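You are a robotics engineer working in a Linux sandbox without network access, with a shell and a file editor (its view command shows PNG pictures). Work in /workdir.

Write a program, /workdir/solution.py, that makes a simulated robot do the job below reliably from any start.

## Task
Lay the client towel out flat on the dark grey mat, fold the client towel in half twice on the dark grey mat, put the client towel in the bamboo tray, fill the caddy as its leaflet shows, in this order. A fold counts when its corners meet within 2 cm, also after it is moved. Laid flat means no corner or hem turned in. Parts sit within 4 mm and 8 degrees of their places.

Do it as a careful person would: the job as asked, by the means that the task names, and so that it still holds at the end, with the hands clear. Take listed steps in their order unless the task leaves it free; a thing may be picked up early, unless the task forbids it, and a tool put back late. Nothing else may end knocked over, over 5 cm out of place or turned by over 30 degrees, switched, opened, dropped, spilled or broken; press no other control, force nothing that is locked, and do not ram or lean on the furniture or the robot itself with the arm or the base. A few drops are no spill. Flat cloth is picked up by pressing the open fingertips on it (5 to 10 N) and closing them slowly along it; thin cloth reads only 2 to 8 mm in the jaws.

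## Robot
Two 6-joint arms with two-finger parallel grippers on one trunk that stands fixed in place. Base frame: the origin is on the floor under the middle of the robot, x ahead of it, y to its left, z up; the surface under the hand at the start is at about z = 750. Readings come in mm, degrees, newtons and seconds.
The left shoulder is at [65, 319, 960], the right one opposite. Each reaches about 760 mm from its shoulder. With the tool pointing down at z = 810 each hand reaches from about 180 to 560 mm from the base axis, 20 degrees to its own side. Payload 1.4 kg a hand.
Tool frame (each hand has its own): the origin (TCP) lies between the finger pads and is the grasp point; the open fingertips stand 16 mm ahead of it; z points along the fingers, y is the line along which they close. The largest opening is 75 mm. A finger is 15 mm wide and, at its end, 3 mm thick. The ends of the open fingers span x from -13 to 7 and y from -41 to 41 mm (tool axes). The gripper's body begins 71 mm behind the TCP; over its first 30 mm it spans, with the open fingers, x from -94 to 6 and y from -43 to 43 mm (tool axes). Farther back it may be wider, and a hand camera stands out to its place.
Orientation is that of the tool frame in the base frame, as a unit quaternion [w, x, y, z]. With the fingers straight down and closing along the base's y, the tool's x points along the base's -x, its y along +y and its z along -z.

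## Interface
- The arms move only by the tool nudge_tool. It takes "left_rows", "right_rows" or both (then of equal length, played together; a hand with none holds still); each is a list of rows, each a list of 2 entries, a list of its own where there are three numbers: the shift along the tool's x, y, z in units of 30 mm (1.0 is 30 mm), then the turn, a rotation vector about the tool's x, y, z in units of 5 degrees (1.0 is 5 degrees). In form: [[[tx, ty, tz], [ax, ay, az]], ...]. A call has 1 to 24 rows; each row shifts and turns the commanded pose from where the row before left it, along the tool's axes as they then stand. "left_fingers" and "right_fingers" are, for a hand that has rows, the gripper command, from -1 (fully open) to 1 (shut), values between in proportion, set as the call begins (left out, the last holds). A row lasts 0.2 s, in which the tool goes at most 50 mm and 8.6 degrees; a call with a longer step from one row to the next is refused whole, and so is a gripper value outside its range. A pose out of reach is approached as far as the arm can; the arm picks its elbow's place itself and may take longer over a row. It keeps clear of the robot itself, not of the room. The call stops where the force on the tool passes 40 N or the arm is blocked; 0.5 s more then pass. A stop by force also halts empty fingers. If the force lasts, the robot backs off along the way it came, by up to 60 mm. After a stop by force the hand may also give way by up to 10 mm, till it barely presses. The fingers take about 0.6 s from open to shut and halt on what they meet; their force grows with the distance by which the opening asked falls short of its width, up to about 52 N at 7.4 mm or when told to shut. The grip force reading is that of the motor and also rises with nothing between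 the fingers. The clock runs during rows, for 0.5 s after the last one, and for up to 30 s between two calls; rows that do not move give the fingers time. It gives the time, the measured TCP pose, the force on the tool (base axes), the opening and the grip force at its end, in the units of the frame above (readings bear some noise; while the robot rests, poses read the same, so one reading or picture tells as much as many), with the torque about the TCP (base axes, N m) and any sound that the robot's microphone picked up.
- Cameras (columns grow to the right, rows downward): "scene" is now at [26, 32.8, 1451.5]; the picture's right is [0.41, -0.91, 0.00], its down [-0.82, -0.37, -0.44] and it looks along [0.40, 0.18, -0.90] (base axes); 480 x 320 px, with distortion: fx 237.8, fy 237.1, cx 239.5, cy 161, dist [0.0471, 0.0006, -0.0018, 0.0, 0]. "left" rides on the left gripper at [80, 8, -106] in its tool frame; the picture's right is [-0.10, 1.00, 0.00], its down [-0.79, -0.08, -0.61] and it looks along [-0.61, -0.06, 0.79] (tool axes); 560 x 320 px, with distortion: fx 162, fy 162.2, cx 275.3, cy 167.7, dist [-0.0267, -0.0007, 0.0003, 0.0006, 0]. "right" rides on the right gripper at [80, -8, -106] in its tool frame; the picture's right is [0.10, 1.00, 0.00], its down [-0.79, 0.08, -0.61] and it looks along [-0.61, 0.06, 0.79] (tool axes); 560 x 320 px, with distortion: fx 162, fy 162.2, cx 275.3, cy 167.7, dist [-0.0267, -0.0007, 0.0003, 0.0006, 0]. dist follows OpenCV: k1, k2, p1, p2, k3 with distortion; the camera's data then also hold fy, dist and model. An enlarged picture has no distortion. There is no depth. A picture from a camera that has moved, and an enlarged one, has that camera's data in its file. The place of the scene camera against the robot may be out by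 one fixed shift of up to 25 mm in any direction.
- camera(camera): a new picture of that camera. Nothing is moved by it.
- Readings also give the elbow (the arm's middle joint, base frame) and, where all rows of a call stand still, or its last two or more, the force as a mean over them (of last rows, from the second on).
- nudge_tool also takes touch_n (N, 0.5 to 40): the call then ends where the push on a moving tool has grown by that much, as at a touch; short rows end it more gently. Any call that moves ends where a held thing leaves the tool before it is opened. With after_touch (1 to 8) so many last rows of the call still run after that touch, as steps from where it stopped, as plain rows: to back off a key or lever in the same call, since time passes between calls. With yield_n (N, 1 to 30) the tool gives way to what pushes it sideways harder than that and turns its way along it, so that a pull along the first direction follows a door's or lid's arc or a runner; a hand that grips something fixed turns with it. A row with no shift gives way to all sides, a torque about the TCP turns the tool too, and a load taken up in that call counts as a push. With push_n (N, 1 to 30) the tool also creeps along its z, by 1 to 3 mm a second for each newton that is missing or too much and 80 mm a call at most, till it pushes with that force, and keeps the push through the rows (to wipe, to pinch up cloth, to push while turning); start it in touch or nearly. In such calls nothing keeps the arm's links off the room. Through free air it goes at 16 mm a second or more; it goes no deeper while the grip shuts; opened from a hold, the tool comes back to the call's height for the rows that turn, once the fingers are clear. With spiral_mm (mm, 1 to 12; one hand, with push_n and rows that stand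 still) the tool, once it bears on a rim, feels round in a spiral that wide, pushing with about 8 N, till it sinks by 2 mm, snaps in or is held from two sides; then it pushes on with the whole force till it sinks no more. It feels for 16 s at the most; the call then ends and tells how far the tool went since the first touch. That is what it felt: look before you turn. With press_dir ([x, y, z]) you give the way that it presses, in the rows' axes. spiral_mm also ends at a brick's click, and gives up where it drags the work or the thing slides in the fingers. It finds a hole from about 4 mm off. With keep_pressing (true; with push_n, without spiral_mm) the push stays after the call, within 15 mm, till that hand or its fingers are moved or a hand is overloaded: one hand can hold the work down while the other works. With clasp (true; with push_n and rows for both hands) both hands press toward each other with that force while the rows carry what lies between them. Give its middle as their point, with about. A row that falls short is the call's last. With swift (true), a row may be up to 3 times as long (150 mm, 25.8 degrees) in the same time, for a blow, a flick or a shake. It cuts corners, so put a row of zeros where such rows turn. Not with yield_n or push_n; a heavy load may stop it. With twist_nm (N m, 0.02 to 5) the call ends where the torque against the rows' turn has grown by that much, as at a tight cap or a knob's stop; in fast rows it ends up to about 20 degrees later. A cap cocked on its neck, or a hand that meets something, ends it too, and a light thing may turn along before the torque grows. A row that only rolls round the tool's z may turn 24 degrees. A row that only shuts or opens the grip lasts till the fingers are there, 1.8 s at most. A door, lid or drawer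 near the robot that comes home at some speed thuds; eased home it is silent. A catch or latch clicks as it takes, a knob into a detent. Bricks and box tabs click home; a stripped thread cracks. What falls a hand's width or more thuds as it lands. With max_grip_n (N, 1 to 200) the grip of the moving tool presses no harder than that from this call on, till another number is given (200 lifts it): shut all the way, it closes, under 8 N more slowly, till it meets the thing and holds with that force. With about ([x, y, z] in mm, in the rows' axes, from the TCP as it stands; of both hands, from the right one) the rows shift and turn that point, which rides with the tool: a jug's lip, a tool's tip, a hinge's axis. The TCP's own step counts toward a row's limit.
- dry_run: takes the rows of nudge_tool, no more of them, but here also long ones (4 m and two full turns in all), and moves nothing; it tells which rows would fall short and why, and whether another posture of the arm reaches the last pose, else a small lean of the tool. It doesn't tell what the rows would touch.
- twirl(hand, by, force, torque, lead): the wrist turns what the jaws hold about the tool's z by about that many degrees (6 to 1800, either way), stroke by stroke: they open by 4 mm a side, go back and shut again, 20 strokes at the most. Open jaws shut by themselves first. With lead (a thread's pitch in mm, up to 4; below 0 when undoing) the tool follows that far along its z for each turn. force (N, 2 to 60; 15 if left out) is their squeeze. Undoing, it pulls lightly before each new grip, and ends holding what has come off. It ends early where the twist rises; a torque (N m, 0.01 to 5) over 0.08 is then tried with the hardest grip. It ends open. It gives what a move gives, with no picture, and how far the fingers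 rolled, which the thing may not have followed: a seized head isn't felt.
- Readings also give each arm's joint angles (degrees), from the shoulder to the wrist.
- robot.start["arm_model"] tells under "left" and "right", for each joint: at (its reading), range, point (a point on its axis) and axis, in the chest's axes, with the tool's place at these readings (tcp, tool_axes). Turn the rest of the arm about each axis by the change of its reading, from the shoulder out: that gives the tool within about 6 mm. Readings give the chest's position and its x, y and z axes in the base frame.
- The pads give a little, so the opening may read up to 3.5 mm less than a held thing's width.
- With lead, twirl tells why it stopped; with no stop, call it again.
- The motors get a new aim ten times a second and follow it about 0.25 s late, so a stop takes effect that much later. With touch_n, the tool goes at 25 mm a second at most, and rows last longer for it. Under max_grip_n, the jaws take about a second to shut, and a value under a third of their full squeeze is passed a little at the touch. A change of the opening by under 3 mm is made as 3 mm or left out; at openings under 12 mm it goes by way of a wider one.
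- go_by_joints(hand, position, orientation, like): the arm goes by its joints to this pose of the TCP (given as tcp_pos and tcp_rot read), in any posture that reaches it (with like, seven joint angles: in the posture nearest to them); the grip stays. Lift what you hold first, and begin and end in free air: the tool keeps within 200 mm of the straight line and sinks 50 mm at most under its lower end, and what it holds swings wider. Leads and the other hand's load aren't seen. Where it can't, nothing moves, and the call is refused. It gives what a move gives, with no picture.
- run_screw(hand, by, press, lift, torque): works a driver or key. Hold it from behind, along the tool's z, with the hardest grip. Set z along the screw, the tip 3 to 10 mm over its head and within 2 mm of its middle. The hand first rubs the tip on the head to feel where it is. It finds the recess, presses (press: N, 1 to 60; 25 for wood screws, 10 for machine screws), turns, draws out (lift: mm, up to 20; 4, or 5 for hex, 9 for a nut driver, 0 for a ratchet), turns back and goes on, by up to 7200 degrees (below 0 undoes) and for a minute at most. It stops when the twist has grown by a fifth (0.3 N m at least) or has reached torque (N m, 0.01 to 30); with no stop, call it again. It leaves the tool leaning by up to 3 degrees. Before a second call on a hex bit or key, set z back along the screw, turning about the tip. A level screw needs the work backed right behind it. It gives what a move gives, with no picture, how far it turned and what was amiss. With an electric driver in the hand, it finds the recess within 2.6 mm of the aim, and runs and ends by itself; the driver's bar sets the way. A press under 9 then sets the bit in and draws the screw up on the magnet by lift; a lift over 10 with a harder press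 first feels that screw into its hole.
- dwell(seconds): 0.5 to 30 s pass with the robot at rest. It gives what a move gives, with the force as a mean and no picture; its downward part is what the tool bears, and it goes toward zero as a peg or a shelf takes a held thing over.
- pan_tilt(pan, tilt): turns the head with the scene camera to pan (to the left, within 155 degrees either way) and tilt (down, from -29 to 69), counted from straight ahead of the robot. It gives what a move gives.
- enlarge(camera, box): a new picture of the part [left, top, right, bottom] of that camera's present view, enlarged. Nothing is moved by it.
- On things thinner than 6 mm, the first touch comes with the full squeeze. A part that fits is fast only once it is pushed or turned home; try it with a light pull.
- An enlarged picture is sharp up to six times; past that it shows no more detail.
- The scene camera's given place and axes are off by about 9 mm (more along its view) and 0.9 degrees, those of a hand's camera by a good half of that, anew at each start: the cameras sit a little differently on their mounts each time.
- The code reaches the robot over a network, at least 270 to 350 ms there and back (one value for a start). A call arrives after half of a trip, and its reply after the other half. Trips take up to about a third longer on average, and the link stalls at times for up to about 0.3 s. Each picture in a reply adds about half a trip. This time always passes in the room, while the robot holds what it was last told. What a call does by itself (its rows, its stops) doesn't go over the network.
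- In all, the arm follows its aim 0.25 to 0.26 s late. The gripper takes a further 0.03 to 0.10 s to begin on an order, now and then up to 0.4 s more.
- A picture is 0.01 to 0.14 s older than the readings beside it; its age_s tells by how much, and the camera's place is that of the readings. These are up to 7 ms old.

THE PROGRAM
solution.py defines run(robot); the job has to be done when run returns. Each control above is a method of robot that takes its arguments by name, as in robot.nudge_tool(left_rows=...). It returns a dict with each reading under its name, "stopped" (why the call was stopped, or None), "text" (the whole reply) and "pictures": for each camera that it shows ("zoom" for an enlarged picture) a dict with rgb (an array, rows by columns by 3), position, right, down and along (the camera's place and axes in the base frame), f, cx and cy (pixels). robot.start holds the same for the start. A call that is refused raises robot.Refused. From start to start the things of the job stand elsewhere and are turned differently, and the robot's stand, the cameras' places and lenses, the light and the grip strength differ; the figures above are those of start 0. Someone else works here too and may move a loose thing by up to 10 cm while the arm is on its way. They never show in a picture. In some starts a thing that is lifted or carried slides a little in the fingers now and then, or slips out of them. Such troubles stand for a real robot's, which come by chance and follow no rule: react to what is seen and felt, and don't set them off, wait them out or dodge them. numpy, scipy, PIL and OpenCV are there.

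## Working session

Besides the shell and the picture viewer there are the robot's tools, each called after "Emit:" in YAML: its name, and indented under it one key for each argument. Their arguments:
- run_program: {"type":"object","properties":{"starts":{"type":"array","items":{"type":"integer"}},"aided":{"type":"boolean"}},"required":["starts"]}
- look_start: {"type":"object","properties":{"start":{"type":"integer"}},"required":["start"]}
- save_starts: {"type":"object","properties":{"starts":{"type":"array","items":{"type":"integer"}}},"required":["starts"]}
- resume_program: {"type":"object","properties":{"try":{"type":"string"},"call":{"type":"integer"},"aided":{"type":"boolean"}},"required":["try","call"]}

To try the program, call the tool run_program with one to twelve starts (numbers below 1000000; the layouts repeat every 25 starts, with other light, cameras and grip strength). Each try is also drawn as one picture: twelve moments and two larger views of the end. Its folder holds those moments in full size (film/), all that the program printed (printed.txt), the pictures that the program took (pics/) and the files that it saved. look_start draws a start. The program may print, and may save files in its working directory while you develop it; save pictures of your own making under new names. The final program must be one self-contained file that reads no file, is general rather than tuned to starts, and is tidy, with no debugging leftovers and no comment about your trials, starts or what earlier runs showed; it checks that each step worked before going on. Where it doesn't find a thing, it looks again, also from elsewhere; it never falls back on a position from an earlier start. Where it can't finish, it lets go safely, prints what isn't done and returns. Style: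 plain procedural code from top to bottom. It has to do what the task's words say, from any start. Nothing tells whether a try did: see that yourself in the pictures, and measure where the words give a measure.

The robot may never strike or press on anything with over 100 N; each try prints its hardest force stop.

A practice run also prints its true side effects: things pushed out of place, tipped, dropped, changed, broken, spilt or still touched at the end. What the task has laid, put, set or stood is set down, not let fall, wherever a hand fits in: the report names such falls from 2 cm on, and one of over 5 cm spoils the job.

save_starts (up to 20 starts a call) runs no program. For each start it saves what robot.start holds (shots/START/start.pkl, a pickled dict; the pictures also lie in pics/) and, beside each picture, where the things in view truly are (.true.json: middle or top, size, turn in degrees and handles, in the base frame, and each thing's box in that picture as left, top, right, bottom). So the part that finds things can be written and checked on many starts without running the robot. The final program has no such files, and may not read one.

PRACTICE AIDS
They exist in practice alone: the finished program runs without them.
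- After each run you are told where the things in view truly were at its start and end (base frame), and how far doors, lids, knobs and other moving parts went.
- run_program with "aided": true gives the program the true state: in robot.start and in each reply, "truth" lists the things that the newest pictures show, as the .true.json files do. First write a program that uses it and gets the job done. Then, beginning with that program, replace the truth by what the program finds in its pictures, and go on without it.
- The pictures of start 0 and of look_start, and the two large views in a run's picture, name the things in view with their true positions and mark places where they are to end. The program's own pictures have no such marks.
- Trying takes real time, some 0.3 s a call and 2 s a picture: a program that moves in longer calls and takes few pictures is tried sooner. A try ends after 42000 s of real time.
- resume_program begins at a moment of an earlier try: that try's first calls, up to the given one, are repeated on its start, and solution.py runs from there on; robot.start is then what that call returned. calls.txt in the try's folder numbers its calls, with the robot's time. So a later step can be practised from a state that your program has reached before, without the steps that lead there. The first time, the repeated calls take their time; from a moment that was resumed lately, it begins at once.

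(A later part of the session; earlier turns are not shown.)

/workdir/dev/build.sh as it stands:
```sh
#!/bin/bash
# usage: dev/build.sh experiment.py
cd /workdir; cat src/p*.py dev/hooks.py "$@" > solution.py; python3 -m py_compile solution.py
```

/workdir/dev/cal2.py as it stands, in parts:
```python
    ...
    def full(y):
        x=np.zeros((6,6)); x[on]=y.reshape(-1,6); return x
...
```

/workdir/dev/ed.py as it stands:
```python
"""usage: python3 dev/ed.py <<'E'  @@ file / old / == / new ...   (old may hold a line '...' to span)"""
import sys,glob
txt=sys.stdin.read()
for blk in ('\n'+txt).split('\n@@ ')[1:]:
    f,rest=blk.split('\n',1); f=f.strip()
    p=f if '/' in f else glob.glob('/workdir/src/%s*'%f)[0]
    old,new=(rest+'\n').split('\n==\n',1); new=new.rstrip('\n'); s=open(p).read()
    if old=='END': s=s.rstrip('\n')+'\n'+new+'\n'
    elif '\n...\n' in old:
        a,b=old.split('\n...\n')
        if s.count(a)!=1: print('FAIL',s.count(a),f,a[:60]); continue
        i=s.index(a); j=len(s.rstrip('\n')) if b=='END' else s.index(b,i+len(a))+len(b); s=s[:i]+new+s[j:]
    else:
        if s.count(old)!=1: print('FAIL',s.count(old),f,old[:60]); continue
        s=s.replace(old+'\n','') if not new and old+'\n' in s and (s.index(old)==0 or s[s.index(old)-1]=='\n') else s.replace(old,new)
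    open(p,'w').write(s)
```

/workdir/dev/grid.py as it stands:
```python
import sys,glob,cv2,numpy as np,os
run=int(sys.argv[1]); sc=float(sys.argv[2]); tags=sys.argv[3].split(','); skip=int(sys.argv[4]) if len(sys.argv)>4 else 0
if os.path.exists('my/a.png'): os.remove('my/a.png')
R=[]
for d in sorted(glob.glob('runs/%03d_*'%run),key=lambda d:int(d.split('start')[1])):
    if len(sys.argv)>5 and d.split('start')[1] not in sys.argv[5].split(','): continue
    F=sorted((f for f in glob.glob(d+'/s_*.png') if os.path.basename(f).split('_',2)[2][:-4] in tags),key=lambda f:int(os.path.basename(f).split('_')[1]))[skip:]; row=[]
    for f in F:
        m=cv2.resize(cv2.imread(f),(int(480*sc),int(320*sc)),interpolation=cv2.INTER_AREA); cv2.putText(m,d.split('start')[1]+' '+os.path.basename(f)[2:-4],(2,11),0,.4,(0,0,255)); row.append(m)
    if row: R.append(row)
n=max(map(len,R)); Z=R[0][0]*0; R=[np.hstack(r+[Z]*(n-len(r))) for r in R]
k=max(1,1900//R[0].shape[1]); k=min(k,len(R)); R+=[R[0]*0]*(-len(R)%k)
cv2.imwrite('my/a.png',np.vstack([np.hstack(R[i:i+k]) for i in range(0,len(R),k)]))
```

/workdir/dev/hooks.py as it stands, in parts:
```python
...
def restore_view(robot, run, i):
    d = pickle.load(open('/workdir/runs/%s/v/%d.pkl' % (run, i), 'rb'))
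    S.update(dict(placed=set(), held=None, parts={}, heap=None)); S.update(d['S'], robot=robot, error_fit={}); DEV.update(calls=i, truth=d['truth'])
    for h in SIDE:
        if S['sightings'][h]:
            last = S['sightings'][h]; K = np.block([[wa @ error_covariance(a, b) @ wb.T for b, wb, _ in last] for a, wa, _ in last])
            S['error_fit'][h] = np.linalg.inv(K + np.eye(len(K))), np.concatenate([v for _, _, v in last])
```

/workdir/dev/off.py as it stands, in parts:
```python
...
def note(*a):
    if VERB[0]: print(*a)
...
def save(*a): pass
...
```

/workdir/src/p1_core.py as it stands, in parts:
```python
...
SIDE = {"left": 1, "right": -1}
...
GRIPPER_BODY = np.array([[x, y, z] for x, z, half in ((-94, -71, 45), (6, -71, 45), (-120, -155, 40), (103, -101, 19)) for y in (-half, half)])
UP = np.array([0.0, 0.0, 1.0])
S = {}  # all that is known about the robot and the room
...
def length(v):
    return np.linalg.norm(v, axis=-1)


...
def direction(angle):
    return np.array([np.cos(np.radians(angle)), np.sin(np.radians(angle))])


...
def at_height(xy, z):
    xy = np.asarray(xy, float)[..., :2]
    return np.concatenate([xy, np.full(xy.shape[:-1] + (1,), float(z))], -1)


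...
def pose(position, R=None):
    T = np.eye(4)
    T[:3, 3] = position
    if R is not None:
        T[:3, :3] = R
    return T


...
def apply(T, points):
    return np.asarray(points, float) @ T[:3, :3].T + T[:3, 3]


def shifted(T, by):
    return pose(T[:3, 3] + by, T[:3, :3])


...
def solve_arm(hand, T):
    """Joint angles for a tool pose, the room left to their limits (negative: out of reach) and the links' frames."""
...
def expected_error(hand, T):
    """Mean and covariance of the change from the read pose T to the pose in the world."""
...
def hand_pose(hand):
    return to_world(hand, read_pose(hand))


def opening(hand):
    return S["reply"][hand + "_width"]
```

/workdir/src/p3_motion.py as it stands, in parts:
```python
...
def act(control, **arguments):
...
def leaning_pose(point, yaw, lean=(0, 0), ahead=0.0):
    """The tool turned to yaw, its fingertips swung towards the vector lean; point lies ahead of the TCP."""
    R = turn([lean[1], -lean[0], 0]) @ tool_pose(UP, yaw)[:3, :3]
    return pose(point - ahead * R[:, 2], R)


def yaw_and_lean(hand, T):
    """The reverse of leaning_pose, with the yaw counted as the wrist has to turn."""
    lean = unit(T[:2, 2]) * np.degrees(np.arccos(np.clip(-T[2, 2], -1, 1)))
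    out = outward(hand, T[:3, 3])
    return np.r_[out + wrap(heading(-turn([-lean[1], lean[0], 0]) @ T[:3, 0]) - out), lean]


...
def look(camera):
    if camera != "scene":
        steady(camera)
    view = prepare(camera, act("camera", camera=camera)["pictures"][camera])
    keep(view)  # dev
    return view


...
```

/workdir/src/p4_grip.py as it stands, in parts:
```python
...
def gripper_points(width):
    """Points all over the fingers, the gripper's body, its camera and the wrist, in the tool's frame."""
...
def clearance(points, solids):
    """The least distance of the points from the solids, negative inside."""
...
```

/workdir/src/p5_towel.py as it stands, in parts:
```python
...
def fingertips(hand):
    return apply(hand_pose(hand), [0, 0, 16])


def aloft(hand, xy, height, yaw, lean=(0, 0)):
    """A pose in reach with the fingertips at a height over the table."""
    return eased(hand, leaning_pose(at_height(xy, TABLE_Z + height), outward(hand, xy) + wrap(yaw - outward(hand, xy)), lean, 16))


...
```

```bash
cd /workdir; cat src/p1_core.py; cat src/p4_grip.py
```

```text
"""Spread and fold the client towel, lay it in the tray, then fill the manicure caddy.

Lengths are in mm, angles in degrees, poses are 4 x 4 matrices. The "world" frame is the base frame as fixed by
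the mat in the scene camera. The arms' readings differ from it; that difference is learnt from the hand cameras.
"""
from itertools import chain, combinations

import cv2
import numpy as np
from scipy.ndimage import gaussian_filter1d, maximum_filter1d, minimum_filter1d
from scipy.optimize import least_squares
from scipy.spatial.transform import Rotation

TABLE_Z = 750.0
BOARD_Z = 758.0
TRAY_Z = 763.5  # where its rounded rim shows as an edge
CADDY_Z = 782.0
HOLE_Z = 764.0
TRAVEL_Z = 900.0
CARRY_Z = 935.0
MAT_SIZE = (390, 470)
TRAY_SIZE = (270, 220)
BOARD_SIZE = (320, 200)
CADDY_SIZE = (184, 98)
HOLE_RADIUS = 15.4
HOLES = np.array([[-69, 24], [-23, 24], [23, 24], [69, 24], [-50, -24], [0, -24], [50, -24]], float)

SIDE = {"left": 1, "right": -1}
JOINT_RANGE = np.array([[-148, 173], [-88, 118], [2, 175], [-88, 88], [2, 178], [-118, 118]], float)
UPPER_ARM, FOREARM, WRIST_LINK = 264.0, 252.3, 74.1
FINGER = ((16, -8, 3), (-15, -30, 9), (-42, -52, 18), (-71, -94, 30))  # along the tool: z, rear edge x, thickness
GRIPPER_BODY = np.array([[x, y, z] for x, z, half in ((-94, -71, 45), (6, -71, 45), (-120, -155, 40), (103, -101, 19)) for y in (-half, half)])
UP = np.array([0.0, 0.0, 1.0])

S = {}  # all that is known about the robot and the room


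class Failed(Exception):
    """A step could not be done."""


# ---------------------------------------------------------------- geometry

def unit(v):
    v = np.asarray(v, float)
    return v / (np.linalg.norm(v, axis=-1, keepdims=True) + 1e-12)


def length(v):
    return np.linalg.norm(v, axis=-1)


def heading(v):
    return np.degrees(np.arctan2(v[1], v[0]))


def direction(angle):
    return np.array([np.cos(np.radians(angle)), np.sin(np.radians(angle))])


def wrap(angle):
    return (angle + 180) % 360 - 180


def at_height(xy, z):
    xy = np.asarray(xy, float)[..., :2]
    return np.concatenate([xy, np.full(xy.shape[:-1] + (1,), float(z))], -1)


def turn(vector):
    return cv2.Rodrigues(np.radians(np.asarray(vector, float)))[0]


def turn_vector(R):
    return Rotation.from_matrix(R).as_rotvec(degrees=True)


def pose(position, R=None):
    T = np.eye(4)
    T[:3, 3] = position
    if R is not None:
        T[:3, :3] = R
    return T


def flat_pose(place, z):
    return pose([place[0], place[1], z], turn([0, 0, place[2]]))


def tool_pose(position, yaw, pitch=0.0, roll=0.0):
    """Fingers down and the camera facing along yaw; pitch swings the fingertips forward."""
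    return pose(position, turn([0, 0, yaw]) @ np.diag([-1.0, 1, -1]) @ turn([0, -pitch, 0]) @ turn([roll, 0, 0]))


def apply(T, points):
    return np.asarray(points, float) @ T[:3, :3].T + T[:3, 3]


def shifted(T, by):
    return pose(T[:3, 3] + by, T[:3, :3])


def offset(T, change):
    """T shifted by change[:3] and turned about its own origin by change[3:], both in the base's axes."""
    return pose(T[:3, 3] + change[:3], turn(change[3:6]) @ T[:3, :3])


def difference(A, B):
    """The change that takes A to B."""
    return np.r_[B[:3, 3] - A[:3, 3], turn_vector(B[:3, :3] @ A[:3, :3].T)]


# ---------------------------------------------------------------- the arms and the errors of their readings

def solve_arm(hand, T):
    """Joint angles for a tool pose, the room left to their limits (negative: out of reach) and the links' frames."""
    side, R = SIDE[hand], T[:3, :3]
    foot = np.array([60.0, 300 * side, 960])
    wrist = T[:3, 3] - R @ [44.3, 0, 166.3]
    out = unit((wrist - foot) * [1, 1, 0])
    across = np.array([-out[1], out[0], 0])
    link = unit(R[:, 2] - across * (R[:, 2] @ across))
    link_angle = np.arctan2(link @ out, link[2]) % (2 * np.pi)
    level = out * link[2] - UP * (link @ out)
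    shoulder, knuckle = foot + 20 * out, wrist - WRIST_LINK * link
    span = length(knuckle - shoulder)
    bend = np.arccos(np.clip((span ** 2 - UPPER_ARM ** 2 - FOREARM ** 2) / (2 * UPPER_ARM * FOREARM), -1, 1))
    lean = (np.arctan2((knuckle - shoulder) @ out, (knuckle - shoulder)[2])
            - np.arctan2(FOREARM * np.sin(bend), UPPER_ARM + FOREARM * np.cos(bend)))
    swing = np.arccos(np.clip(-side * R[:, 2] @ across, -1, 1))
    spin = side * np.arctan2(level @ R[:, 1], level @ R[:, 0])
    joints = np.degrees([-side * np.arctan2(out[1], out[0]), lean, bend, link_angle - lean - bend, swing, spin])
    joints += [0, 0, 13.76, -13.76, 0, 0]
    room = min((joints - JOINT_RANGE[:, 0]).min(), (JOINT_RANGE[:, 1] - joints).min(), UPPER_ARM + FOREARM - 2.5 - span)
    elbow = shoulder + UPPER_ARM * (out * np.sin(lean) + UP * np.cos(lean))
    frames = [(foot, np.array([[1.0, 0, 0], [0, 0, -1], [0, 1, 0]]))]
    for origin, angle in ((shoulder, 0), (elbow, lean), (knuckle, lean + bend)):
        frames.append((origin, np.c_[out, across, UP] @ turn([0, np.degrees(angle), 0])))
    frames += [(wrist, np.c_[link, level, across]), (wrist, R[:, [1, 2, 0]])]
    return joints, room, frames


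def error_terms(hand, T):
    """How a typical flaw of each link would displace the tool at the read pose T (each joint turns about y)."""
    joints, _, frames = solve_arm(hand, T)
    blocks = []
    for (origin, R), shift, tilt, zero in zip(frames, (20, 3, 3, 3, 2, 2), (1, .5, .5, .5, .5, .8), (2, 1.5, 1.5, 3, 2, 2)):
        axes = R * [tilt, zero, tilt]
        lever = np.radians(np.cross(axes.T, T[:3, 3] - origin).T)
        blocks.append(np.block([[R * shift, lever], [np.zeros((3, 3)), axes]]))
    return joints, np.hstack(blocks)


def error_covariance(a, b):
    nearness = np.exp(-0.5 * np.sum(((a[0] - b[0]) / [30, 30, 40, 40, 40, 90]) ** 2))
    play = np.array([.6, .6, .4, .12, .12, .15]) * (a is b)
    return a[1] @ b[1].T + np.diag(nearness * np.array([2, 2, 2, .25, .25, .25]) ** 2 + play ** 2)


def learn_error(hand, T, weights, values):
    """Add a sighting: at the read pose T, weights @ error = values, with noise of unit size."""
    seen = S["sightings"][hand]
    seen.append((error_terms(hand, T), weights, values))
    K = np.block([[wa @ error_covariance(a, b) @ wb.T for b, wb, _ in seen] for a, wa, _ in seen])
    S["error_fit"][hand] = np.linalg.inv(K + np.eye(len(K))), np.concatenate([v for _, _, v in seen])


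def expected_error(hand, T):
    """Mean and covariance of the change from the read pose T to the pose in the world."""
    here, seen = error_terms(hand, T), S["sightings"][hand]
    if not seen:
        return np.zeros(6), error_covariance(here, here)
    inverse, values = S["error_fit"][hand]
    k = np.hstack([error_covariance(here, there) @ weights.T for there, weights, _ in seen])
    gain = k @ inverse
    return gain @ values, error_covariance(here, here) - gain @ k.T


def to_world(hand, T):
    return offset(T, expected_error(hand, T)[0])


def to_reading(hand, T):
    guess = offset(T, -expected_error(hand, T)[0])
    return offset(T, -expected_error(hand, guess)[0])


def read_pose(hand):
    w, x, y, z = S["reply"][hand + "_tcp_rot"]
    return pose(S["reply"][hand + "_tcp_pos"], Rotation.from_quat([x, y, z, w]).as_matrix())


def hand_pose(hand):
    return to_world(hand, read_pose(hand))


def opening(hand):
    return S["reply"][hand + "_width"]


# ---------------------------------------------------------------- room for the gripper

def gripper_points(width):
    """Points all over the fingers, the gripper's body, its camera and the wrist, in the tool's frame."""
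    levels, backs, thicknesses = np.array(FINGER, float)[::-1].T
    points = [[x, sign * (width / 2 + y), z] for z in range(16, -72, -8) for sign in (1, -1)
              for x in np.linspace(7, np.interp(z, levels, backs), 3 + (16 - z) // 12) for y in (0, np.interp(z, levels, thicknesses))]
    points += [[x, y, z] for x in range(-94, 7, 20) for y in range(-45, 46, 18) for z in (-71, -100, -130)]
    points += [[x, y, z] for x, z in ((50, -120), (77, -108), (90, -101), (103, -116)) for y in (-19, 0, 19)]
    points += [[*(80 * direction(angle) - [44, 0]), z] for angle in range(0, 360, 20) for z in (-155, -225)]
    return np.array(points)


def obstacles(but=()):
    """All that a hand must not touch, apart from the table: boxes (pose, half sizes), cylinders (pose, radius and half height)."""
    solids = [("stand", pose([S["stand"], 0, 800]), [168, 420, 93]),
              ("board", flat_pose(S["board"], BOARD_Z - 8), [BOARD_SIZE[0] / 2, BOARD_SIZE[1] / 2, 8]),
              ("caddy", flat_pose(S["caddy"], CADDY_Z - 16), [CADDY_SIZE[0] / 2, CADDY_SIZE[1] / 2, 16])]
    for side in np.array([[1, 0], [-1, 0], [0, 1], [0, -1]]):
        middle = at_height(side * TRAY_SIZE / 2 - 3 * side, 0)
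        solids.append(("tray", flat_pose(S["tray"], TABLE_Z + 10) @ pose(middle), [*np.where(side, 3, np.divide(TRAY_SIZE, 2)), 10]))
    for name, T in S["parts"].items():
        heights, radii = PROFILES[PARTS[name][0]]
        for low, high, radius in ((0, heights[4], radii[:4].max()), (heights[4], heights[-1], radii[4:].max())):
            solids.append((name, T @ pose(UP * (low + high) / 2), [radius, (high - low) / 2]))
    if S["heap"] is not None:
        middle, size, angle = cv2.minAreaRect(S["heap"].astype(np.float32))
        solids.append(("towel", flat_pose([*middle, angle], TABLE_Z), [size[0] / 2 - 10, size[1] / 2 - 10, 60]))
    return [(T, half) for name, T, half in solids if name not in but]


def clearance(points, solids):
    """The least distance of the points from the solids, negative inside."""
    least = np.inf
    for T, half in solids:
        local = (points - T[:3, 3]) @ T[:3, :3]
        gap = abs(local if len(half) == 3 else np.stack([length(local[..., :2]), local[..., 2]], -1)) - half
        least = np.minimum(least, (length(np.maximum(gap, 0)) + np.minimum(gap.max(-1), 0)).min(-1))
    return least
```

```bash
cd /workdir; grep -B8 -A3 "STOP" runs/064_start6/log.txt | head -14 | cut -c1-200 | sed 's/  */ /g'; ls runs/064_start6/v | sort -n | tr '\n' ' ' | cut -c1-300; cat > dev/r.py <<'E'
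def run(robot):
    restore_view(robot, '064_start6', 107); S['reply'] = robot.start
    for h in SIDE: note(h, fingertips(h), yaw_and_lean(h, hand_pose(h)), S['reply'][h + '_ft_force'], S['reply'][h + '_joint angles'], opening(h), S['stand'])
    for c in ('scene', 'left'): save('a', look(c))
    for w in (15, 30, 45, 70):
        r = act('nudge_tool', left_rows=[[[0,0,0],[0,0,0]]] * 2, left_fingers=1 - w / 37.5)
        note(w, r['stopped'], fingertips('left'), r['left_ft_force'], opening('left'))
    for c in ('scene', 'left'): save('b', look(c))
E
dev/build.sh dev/g1.py dev/r.py
```

```text
80|148s hems []
83|157s locate left [28.7 2.3 1. 1.2 -3.9 -4.5] [ 0.4 1. 2. 0. -0.1 -0.1] [96] 1
90|171s pinch left [476.6 254.6 766. ] [-34.7 0. 0. ] [-0.3 -0.2 12.1] [-1.1 -0.2 9.5] shut [-5.4 -1.3 9.1] w 3.0
96|189s TOWEL tail [[403, -6, 753], [451, 190, 778], [506, 320, 993], [475, 188, 753]] open 0.32 top 1008.0 sides [202. 141. 136. 207.]
96|189s SEEN 0.5 [([402, -9], 95), ([719, 411], 85), ([709, 444], 57), ([363, 237], 119)]
99|197s locate right [23.7 6.4 -1.5 4.3 -1.3 2.7] [ 0.2 7.7 -1.2 0.3 0. 0.1] [90] 11
104|209s pinch right [410. 9.6 766. ] [67.4 0. 0. ] [ 0.8 -0.6 1. ] [ 0.4 -0.8 -0.5] shut [ 0.1 -0.6 -0.5] w 4.4
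107|216s TOWEL sheet [[582, -57, 984], [483, 244, 821], [543, 406, 1022], [577, 141, 801]] open 0.25 top 1037.0 sides [317. 173. 267. 198.]
113|229s STOP stopped in row 1 (left hand): the force on the tool passed its limit at 45 N (the readings are from after the stop); the commanded pose is now the measured one
113|229s TROUBLE a move was stopped: stopped in row 1 (left hand): the force on the tool passed its limit at 45 N (the readings are from after the stop); the commanded pose is now the measured one
123|248s TOWEL state [[330, -33, 753], [381, 266, 753], [267, 432, 753], [494, 168, 753]] open 0.39 top 789.0 sides [303. 201. 348. 259.]
123|248s SEEN 0.4 [([326, -35], 51), ([494, 165], 100), ([318, 430], 126), ([265, 431], 99)]
--
412|942s TOWEL state [[543, 114, 753], [286, 405, 753], [513, 282, 761], [316, -51, 767]] open 0.56 top 777.0 sides [388. 258. 387. 281.]
6.pkl 7.pkl 8.pkl 9.pkl 11.pkl 12.pkl 16.pkl 17.pkl 19.pkl 20.pkl 22.pkl 23.pkl 26.pkl 27.pkl 30.pkl 31.pkl 33.pkl 34.pkl 37.pkl 38.pkl 42.pkl 43.pkl 45.pkl 46.pkl 47.pkl 48.pkl 49.pkl 50.pkl 51.pkl 52.pkl 53.pkl 54.pkl 55.pkl 56.pkl 57.pkl 58.pkl 59.pkl 60.pkl 62.pkl 63.pkl 75.pkl 76.pkl 79.pkl 80.
```

Emit:
resume_program:
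  try: "064_start6"
  call: 112
  aided: true

```text
start 6: the program ran to its end; ended at 236 s after 8 calls; force stops 0; side effects: towel tray was pushed out of place; client towel is still touched; picture: runs/065_start6/film.png
truly, at the start (base frame, mm): client towel middle [346.0, 183.0, 778.0], its own corners [[265.0, 123.0, 753.0], [366.0, 211.0, 753.0], [467.0, 256.0, 753.0], [254.0, 138.0, 772.0]], 18% lying open; dark grey mat top [380.0, 250.0, 750.0], turned -90.0 degrees; bamboo tray top [316.0, -20.0, 754.0], turned -91.0 degrees; manicure caddy middle [458.0, 583.0, 770.0], turned -90.0 degrees; base coat bottle middle [248.0, 661.0, 797.0], turned -70.0 degrees; cherry polish bottle middle [301.0, 739.0, 764.0], turned -179.0 degrees; top coat bottle middle [304.0, 535.0, 797.0], turned 19.0 degrees; nail prep bottle middle [361.0, 665.0, 797.0], turned 158.0 degrees; small oil bottle middle [202.0, 504.0, 797.0], turned 48.0 degrees; hand cream tube middle [370.0, 526.0, 800.0], turned 1.0 degrees; nail dusting brush middle [348.0, 582.0, 796.0], turned -90.0 degrees; bamboo tray middle [316.0, -20.0, 760.0], turned -91.0 degrees; caddy board middle [358.0, 582.0, 754.0], turned -90.0 degrees
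truly, at the end (base frame, mm): client towel middle [318.0, 202.0, 762.0], its own corners [[302.0, -55.0, 754.0], [354.0, 257.0, 753.0], [232.0, 424.0, 767.0], [468.0, 160.0, 753.0]], 39% lying open; dark grey mat top [380.0, 250.0, 750.0], turned -90.0 degrees; bamboo tray top [377.0, -226.0, 754.0], turned -2.0 degrees; manicure caddy middle [458.0, 583.0, 770.0], turned -90.0 degrees; base coat bottle middle [248.0, 661.0, 797.0], turned -70.0 degrees; cherry polish bottle middle [301.0, 739.0, 764.0], turned -179.0 degrees; top coat bottle middle [304.0, 535.0, 797.0], turned 19.0 degrees; small oil bottle middle [202.0, 504.0, 797.0], turned 48.0 degrees; hand cream tube middle [370.0, 526.0, 800.0], turned 1.0 degrees; nail dusting brush middle [348.0, 582.0, 796.0], turned -90.0 degrees; bamboo tray middle [377.0, -226.0, 760.0], turned -2.0 degrees; caddy board middle [358.0, 582.0, 754.0], turned -90.0 degrees
```

```bash
cd /workdir; cut -c1-220 runs/065*/log.txt | sed 's/  */ /g'; python3 dev/grid.py 65 0.9 a,b
```

```text
107|228s left [297.6 405.2 755.1] [94.9 -1.7 14.8] [-0.9, -1.9, 15.2] [-25.3, 14.4, 0.0, 141.9, 22.1, 103.3, 73.6] 2.7 28.79
107|228s right [328. -38.7 752.3] [95.4 0.3 0.5] [-0.1, -0.2, 1.9] [51.4, 40.7, 0.0, 100.3, 42.2, 91.6, -41.3] 4.2 28.79
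110|230s 15 None [293.9 404.9 754.7] [0.9, -1.8, 16.2] 14.6
111|232s 30 None [288.3 404.8 754.9] [-2.0, -2.8, 22.7] 29.3
112|233s 45 None [282.2 404. 755.7] [-5.4, -2.0, 24.8] 44.6
113|235s 70 None [272.1 402.6 756.5] [-5.9, -2.5, 28.7] 69.0
```

View /workdir/my/a.png

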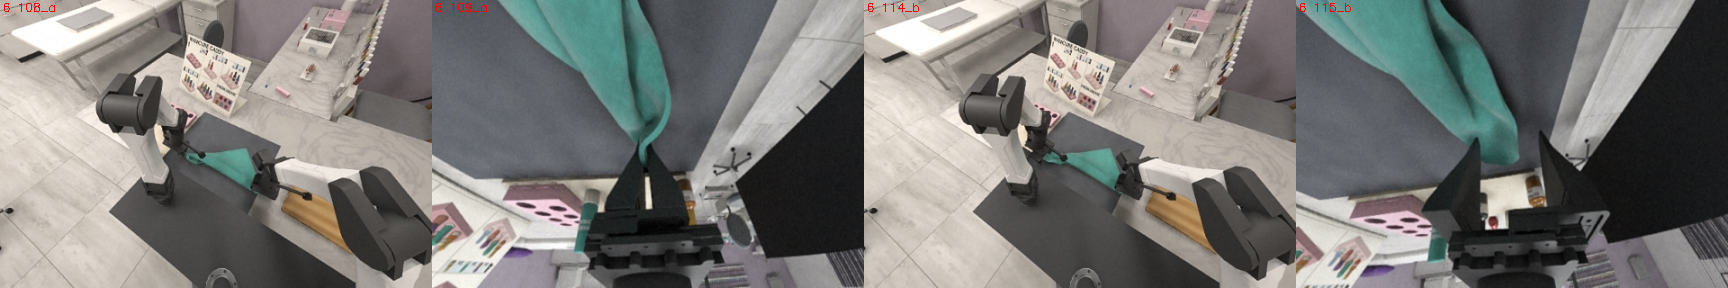

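```bash
cd /workdir; cp src/p5_towel.py dev/p5_old4.txt; python3 dev/ed.py <<'E'
@@ p4
END
==


def arm_balls(hand, T):
    """The middles and radii of balls that fill an arm and its gripper."""
    error = expected_error(hand, T)[0]
    joints = [origin + error[:3] for origin, _ in solve_arm(hand, shifted(T, -error[:3]))[2][1:5]] + [apply(T, [-44, 0, -120])]
    links = np.concatenate([np.linspace(a, b, 10) for a, b in zip(joints, joints[1:])])
    gripper = apply(T, [point for point in gripper_points(50) if point[2] > -140])
    return np.r_[links, gripper], np.r_[np.full(len(links), 36), np.full(len(gripper), 3)]


def arms_apart(poses):
    """The gap between the two arms."""
    (a, radii_a), (b, radii_b) = (arm_balls(hand, T) for hand, T in poses.items())
    return (length(a[:, None] - b) - radii_a[:, None] - radii_b).min()
E
cat > dev/geo.py <<'E'
import glob
exec(''.join(open(f).read() for f in sorted(glob.glob('src/p*.py'))) + open('dev/hooks.py').read())
S.update(sightings={'left': [], 'right': []}, stand=0)
stand = [(pose([0, 0, 800]), [168, 420, 93])]
def P(xy, yaw, pitch, z=0): return leaning_pose(at_height(xy, 750 + z), yaw, pitch * direction(yaw), 16)
def ok(h, T): return min(solve_arm(h, shifted(T, z * UP))[1] for z in (-10, 60)) > 6
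def show(near, yaw, L, a=22, b=22):
    u, v = direction(yaw), direction(yaw + 90); r = near + a * u + 29 * v; l = near + (L - b) * u + 29 * v
    pl = next(p for p in range(-20, 41, 5) if ok('left', P(l, yaw, p)))
    prs = [p for p in range(-20, 41, 5) if ok('right', P(r, yaw, p)) and clearance(apply(P(r, yaw, p, 20), gripper_points(70)), stand) > 6 and clearance(apply(P(r, yaw, p, 90), gripper_points(70)), stand) > 6]
    pr = prs[-1]
    out = [arms_apart({'left': P(l, yaw, pl), 'right': P(r, yaw, pr, z)}) for z in (0, 40, 90)]
    tw_ = [min(arms_apart({'left': aloft('left', l, 8, yaw + t), 'right': P(r, yaw, pr, z)}) for z in (0, 40, 90)) for t in (0, 20, 40, 60, -20, -40, -60)]
    print(near, yaw, L, 'pl', pl, 'pr', pr, np.round(out), np.round(tw_))
for y in (72, 22, -78, -40):
    for x, yaw in ((262, 0), (275, 0), (275, 7)): show(np.array([x, y]), yaw, 290)
for y in (72, 30):
    for x, yaw in ((300, 0), (330, 0), (310, 10), (335, 10)): show(np.array([x, y]), yaw, 200)
E
python3 dev/geo.py
```

```text
[262  72] 0 290 pl 10 pr 0 [21. 10. 10.] [ 14.  17.  19.  32.   8.  -1. -10.]
[275  72] 0 290 pl 15 pr 5 [22. 15. 12.] [ 6. 16. 18. 22.  2.  0. -7.]
[275  72] 7 290 pl 10 pr 5 [34. 32. 28.] [22. 27. 30. 43.  9.  4.  2.]
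[262  22] 0 290 pl 15 pr 0 [18. 21. 21.] [22. 27. 32. 35. 15.  9.  5.]
[275  22] 0 290 pl 20 pr 5 [15. 26. 15.] [22. 29. 33. 36. 14.  7. -3.]
[275  22] 7 290 pl 15 pr 5 [22. 38. 30.] [32. 39. 43. 46. 23. 14.  6.]
[262 -78] 0 290 pl 30 pr 0 [13. 24.  3.] [12. 13. 27. 56.  9. 23. 12.]
[275 -78] 0 290 pl 35 pr 5 [29. 26. -6.] [13. 18. 34. 59. 14. 23. 12.]
[275 -78] 7 290 pl 30 pr 5 [23. 46. 14.] [25. 29. 42. 71. 21. 39. 30.]
[262 -40] 0 290 pl 25 pr 0 [ 8. 24. 11.] [16. 18. 34. 48. 17. 17.  8.]
[275 -40] 0 290 pl 30 pr 5 [23. 28.  2.] [21. 27. 39. 50. 19. 17.  8.]
[275 -40] 7 290 pl 20 pr 5 [15. 41. 26.] [31. 33. 47. 61. 31. 33. 22.]
[300  72] 0 200 pl 0 pr 20 [5. 5. 7.] [ 1.  3.  8. 32.  3.  3. -5.]
[330  72] 0 200 pl 5 pr 40 [21. 31. 16.] [  6.  16.  30.  41.  -0.  -5. -16.]
[310  72] 10 200 pl -5 pr 25 [23. 19. 23.] [ 9.  9. 18. 46.  9. 18. 17.]
[335  72] 10 200 pl 0 pr 40 [32. 39. 36.] [34. 34. 45. 65. 26. 18. 17.]
[300  30] 0 200 pl 5 pr 20 [3. 3. 9.] [  1.   3.   8.  32.  -9. -18. -14.]
[330  30] 0 200 pl 10 pr 40 [14. 24. 22.] [21. 26. 33. 44. 13.  4. -3.]
[310  30] 10 200 pl 0 pr 25 [10. 13. 31.] [ 9.  9. 18. 46.  9. 14.  8.]
[335  30] 10 200 pl 5 pr 40 [21. 31. 33.] [31. 34. 45. 70. 29. 24. 19.]
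```

```bash
cd /workdir; python3 - <<'E'
exec(open('dev/geo.py').read().split('def show')[0])
def show(near, yaw, L, a=22, b=22):
    u, v = direction(yaw), direction(yaw + 90); r = near + a * u + 29 * v; l = near + (L - b) * u + 29 * v
    pl = next(p for p in range(0, 41, 5) if ok('left', P(l, yaw, p))); o = []
    for px, py, z in ((-10, 45, 30), (0, 45, 30), (15, 40, 30), (25, 40, 30)):
        R = aloft('right', r, z, yaw, px * u + py * v)
        o.append((int(clearance(apply(R, gripper_points(10)), stand)), int(min(arms_apart({'left': P(l, yaw, pl, h), 'right': R}) for h in (0, 20, 40, 65, 90))), int(apply(R, GRIPPER_BODY)[:, 2].min() - 750)))
    print(near, yaw, L, 'pl', pl, o, solve_arm('right', R)[0])
for y in (72, 22, -40):
    for x, yaw in ((245, 0), (262, 0), (262, 5)): show(np.array([x, y]), yaw, 290)
for y in (72, 30):
    for x, yaw in ((300, 0), (320, 0), (310, 8)): show(np.array([x, y]), yaw, 200)
E
```

```text
[245  72] 0 290 pl 5 [(16, 21, 43), (-4, 33, 59), (-32, 60, 63), (-48, 82, 57)] [ 57.9  29.6 133.9 -30.7  89.9  57.9]
[262  72] 0 290 pl 10 [(33, 8, 43), (13, 24, 59), (-16, 50, 63), (-31, 71, 57)] [ 55.5  30.8 131.5 -29.4  88.2  56.3]
[262  72] 5 290 pl 10 [(41, 8, 43), (17, 24, 59), (-13, 50, 63), (-29, 71, 57)] [ 54.4  31.3 130.3 -28.5  83.7  52.1]
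[245  22] 0 290 pl 15 [(16, 2, 43), (-4, 15, 59), (-32, 41, 63), (-48, 63, 57)] [ 52.7  24.5 144.1 -35.7  86.1  54.4]
[262  22] 0 290 pl 15 [(33, 2, 43), (13, 15, 59), (-16, 41, 63), (-31, 63, 57)] [ 50.1  25.8 141.5 -34.2  84.2  52.6]
[262  22] 5 290 pl 15 [(41, 2, 43), (17, 15, 59), (-13, 41, 63), (-29, 63, 57)] [ 48.9  26.3 140.1 -32.8  79.7  48.3]
[245 -40] 0 290 pl 20 [(16, 0, 43), (-4, 9, 59), (-32, 34, 63), (-48, 54, 57)] [ 43.8  18.9 155.1 -40.3  79.6  48.2]
[262 -40] 0 290 pl 25 [(33, 1, 43), (13, 7, 59), (-16, 26, 63), (-31, 48, 57)] [ 41.2  20.3 152.  -38.3  77.8  46.4]
[262 -40] 5 290 pl 20 [(41, 0, 43), (17, 9, 59), (-13, 34, 63), (-29, 54, 57)] [ 40.   20.8 150.4 -36.   73.3  41.9]
[300  72] 0 200 pl 0 [(71, -1, 43), (51, -1, 59), (21, 0, 63), (6, 9, 57)] [ 50.5  33.8 125.4 -26.1  84.5  52.9]
[320  72] 0 200 pl 5 [(91, -1, 43), (71, -2, 59), (41, 0, 63), (26, 2, 57)] [ 48.2  35.5 121.8 -24.1  82.8  51.3]
[310  72] 8 200 pl 0 [(93, -1, 43), (68, -1, 59), (36, 0, 63), (20, 9, 57)] [ 47.9  35.7 121.1 -22.5  76.8  45.4]
[300  30] 0 200 pl 5 [(71, -1, 43), (51, -2, 59), (21, 0, 63), (6, 2, 57)] [ 45.9  29.7 133.5 -29.7  81.2  49.7]
[320  30] 0 200 pl 10 [(91, -1, 43), (71, -3, 59), (41, -4, 63), (26, 0, 57)] [ 43.6  31.5 129.7 -27.5  79.5  48.1]
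[310  30] 8 200 pl 0 [(93, -1, 43), (68, -1, 59), (36, 0, 63), (20, 9, 57)] [ 43.2  31.6 128.9 -25.4  73.5  42.1]
```

```bash
cd /workdir; python3 - <<'E'
exec(open('dev/geo.py').read().split('def show')[0])
R = aloft('right', (322,101), 30, 0, (0,45)); 
for h in (0,40,90):
    L = P(np.array([478,101]),0,0,h)
    (a,ra),(b,rb)=arm_balls('left',L),arm_balls('right',R)
    D=length(a[:,None]-b)-ra[:,None]-rb; i,j=np.unravel_index(D.argmin(),D.shape); print(D.min(),a[i],b[j],apply(np.linalg.inv(L),a[i]),apply(np.linalg.inv(R),b[j]))
E
```

```text
-1.2640558053011617 [388.  82. 867.] [384.4  84.6 865.4] [  90.  -19. -101.] [-62.4  48.8 -56. ]
27.945357981387964 [388.  82. 907.] [383.1  81.3 873.4] [  90.  -19. -101.] [-61.1  52.1 -64. ]
49.21116118483615 [471.   66.7 872. ] [416.   71.3 873.3] [  7.  -34.3 -16. ] [-94.  45. -71.]
```

```bash
cd /workdir; sed -i 's/gripper_points(50) if point/gripper_points(opening(hand)) if point/' src/p4_grip.py; python3 - <<'E'
exec(open('dev/geo.py').read().split('def show')[0])
S['reply']={'left_width':60,'right_width':6}
def show(near, yaw, L, a=22, b=22):
    u, v = direction(yaw), direction(yaw + 90); r = near + a * u + 29 * v; l = near + (L - b) * u + 29 * v
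    pl = next(p for p in range(0, 41, 5) if ok('left', P(l, yaw, p))); o = []
    for px, py, z, t in ((-10, 50, 15, 0), (0, 50, 15, 0), (15, 50, 15, 0), (0, 45, 15, 30), (0, 45, 15, -30), (5, 40, 25, 60), (5, 40, 25, 90)):
        R = aloft('right', r, z, yaw + t, px * u + py * v)
        o.append((int(clearance(apply(R, gripper_points(10)), stand)), int(min(arms_apart({'left': P(l, yaw, pl, h), 'right': R}) for h in (0, 20, 40, 65, 90)))))
    print(near, yaw, L, 'pl', pl, o)
for y in (72, 22, -40):
    for x, yaw in ((245, 0), (262, 0), (262, 5)): show(np.array([x, y]), yaw, 290)
for y in (72, 30):
    for x, yaw in ((280, 0), (300, 0), (310, 8)): show(np.array([x, y]), yaw, 200)
E
```

```text
[245  72] 0 290 pl 5 [(16, 35), (-4, 39), (-32, 65), (0, 45), (0, 68), (23, 49), (18, 89)]
[262  72] 0 290 pl 10 [(33, 22), (13, 28), (-15, 56), (17, 33), (17, 57), (40, 39), (34, 79)]
[262  72] 5 290 pl 10 [(41, 22), (18, 28), (-11, 56), (25, 33), (21, 57), (50, 39), (37, 79)]
[245  22] 0 290 pl 15 [(16, 10), (-4, 20), (-32, 47), (0, 24), (0, 47), (23, 30), (18, 70)]
[262  22] 0 290 pl 15 [(33, 10), (13, 20), (-15, 47), (17, 24), (17, 47), (40, 30), (34, 70)]
[262  22] 5 290 pl 15 [(41, 10), (18, 20), (-11, 47), (25, 24), (21, 47), (50, 30), (37, 70)]
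[245 -40] 0 290 pl 20 [(16, 6), (-4, 15), (-32, 41), (0, 17), (0, 39), (23, 22), (18, 61)]
[262 -40] 0 290 pl 25 [(33, 7), (13, 15), (-15, 35), (17, 14), (17, 36), (40, 15), (34, 55)]
[262 -40] 5 290 pl 20 [(41, 6), (18, 15), (-11, 41), (25, 17), (21, 39), (50, 22), (37, 61)]
[280  72] 0 200 pl 0 [(51, 19), (31, 17), (2, 22), (35, 1), (35, 33), (58, -2), (48, 11)]
[300  72] 0 200 pl 0 [(71, 19), (51, 17), (22, 22), (55, 1), (55, 33), (78, -2), (65, 11)]
[310  72] 8 200 pl 0 [(93, 19), (70, 17), (39, 22), (78, 1), (71, 33), (103, -2), (83, 11)]
[280  30] 0 200 pl 0 [(51, 19), (31, 17), (2, 22), (35, 1), (35, 33), (58, -2), (48, 11)]
[300  30] 0 200 pl 5 [(71, 13), (51, 13), (22, 20), (55, 3), (55, 24), (78, -1), (65, 0)]
[310  30] 8 200 pl 0 [(93, 19), (70, 17), (39, 22), (78, 1), (71, 33), (103, -2), (83, 11)]
```

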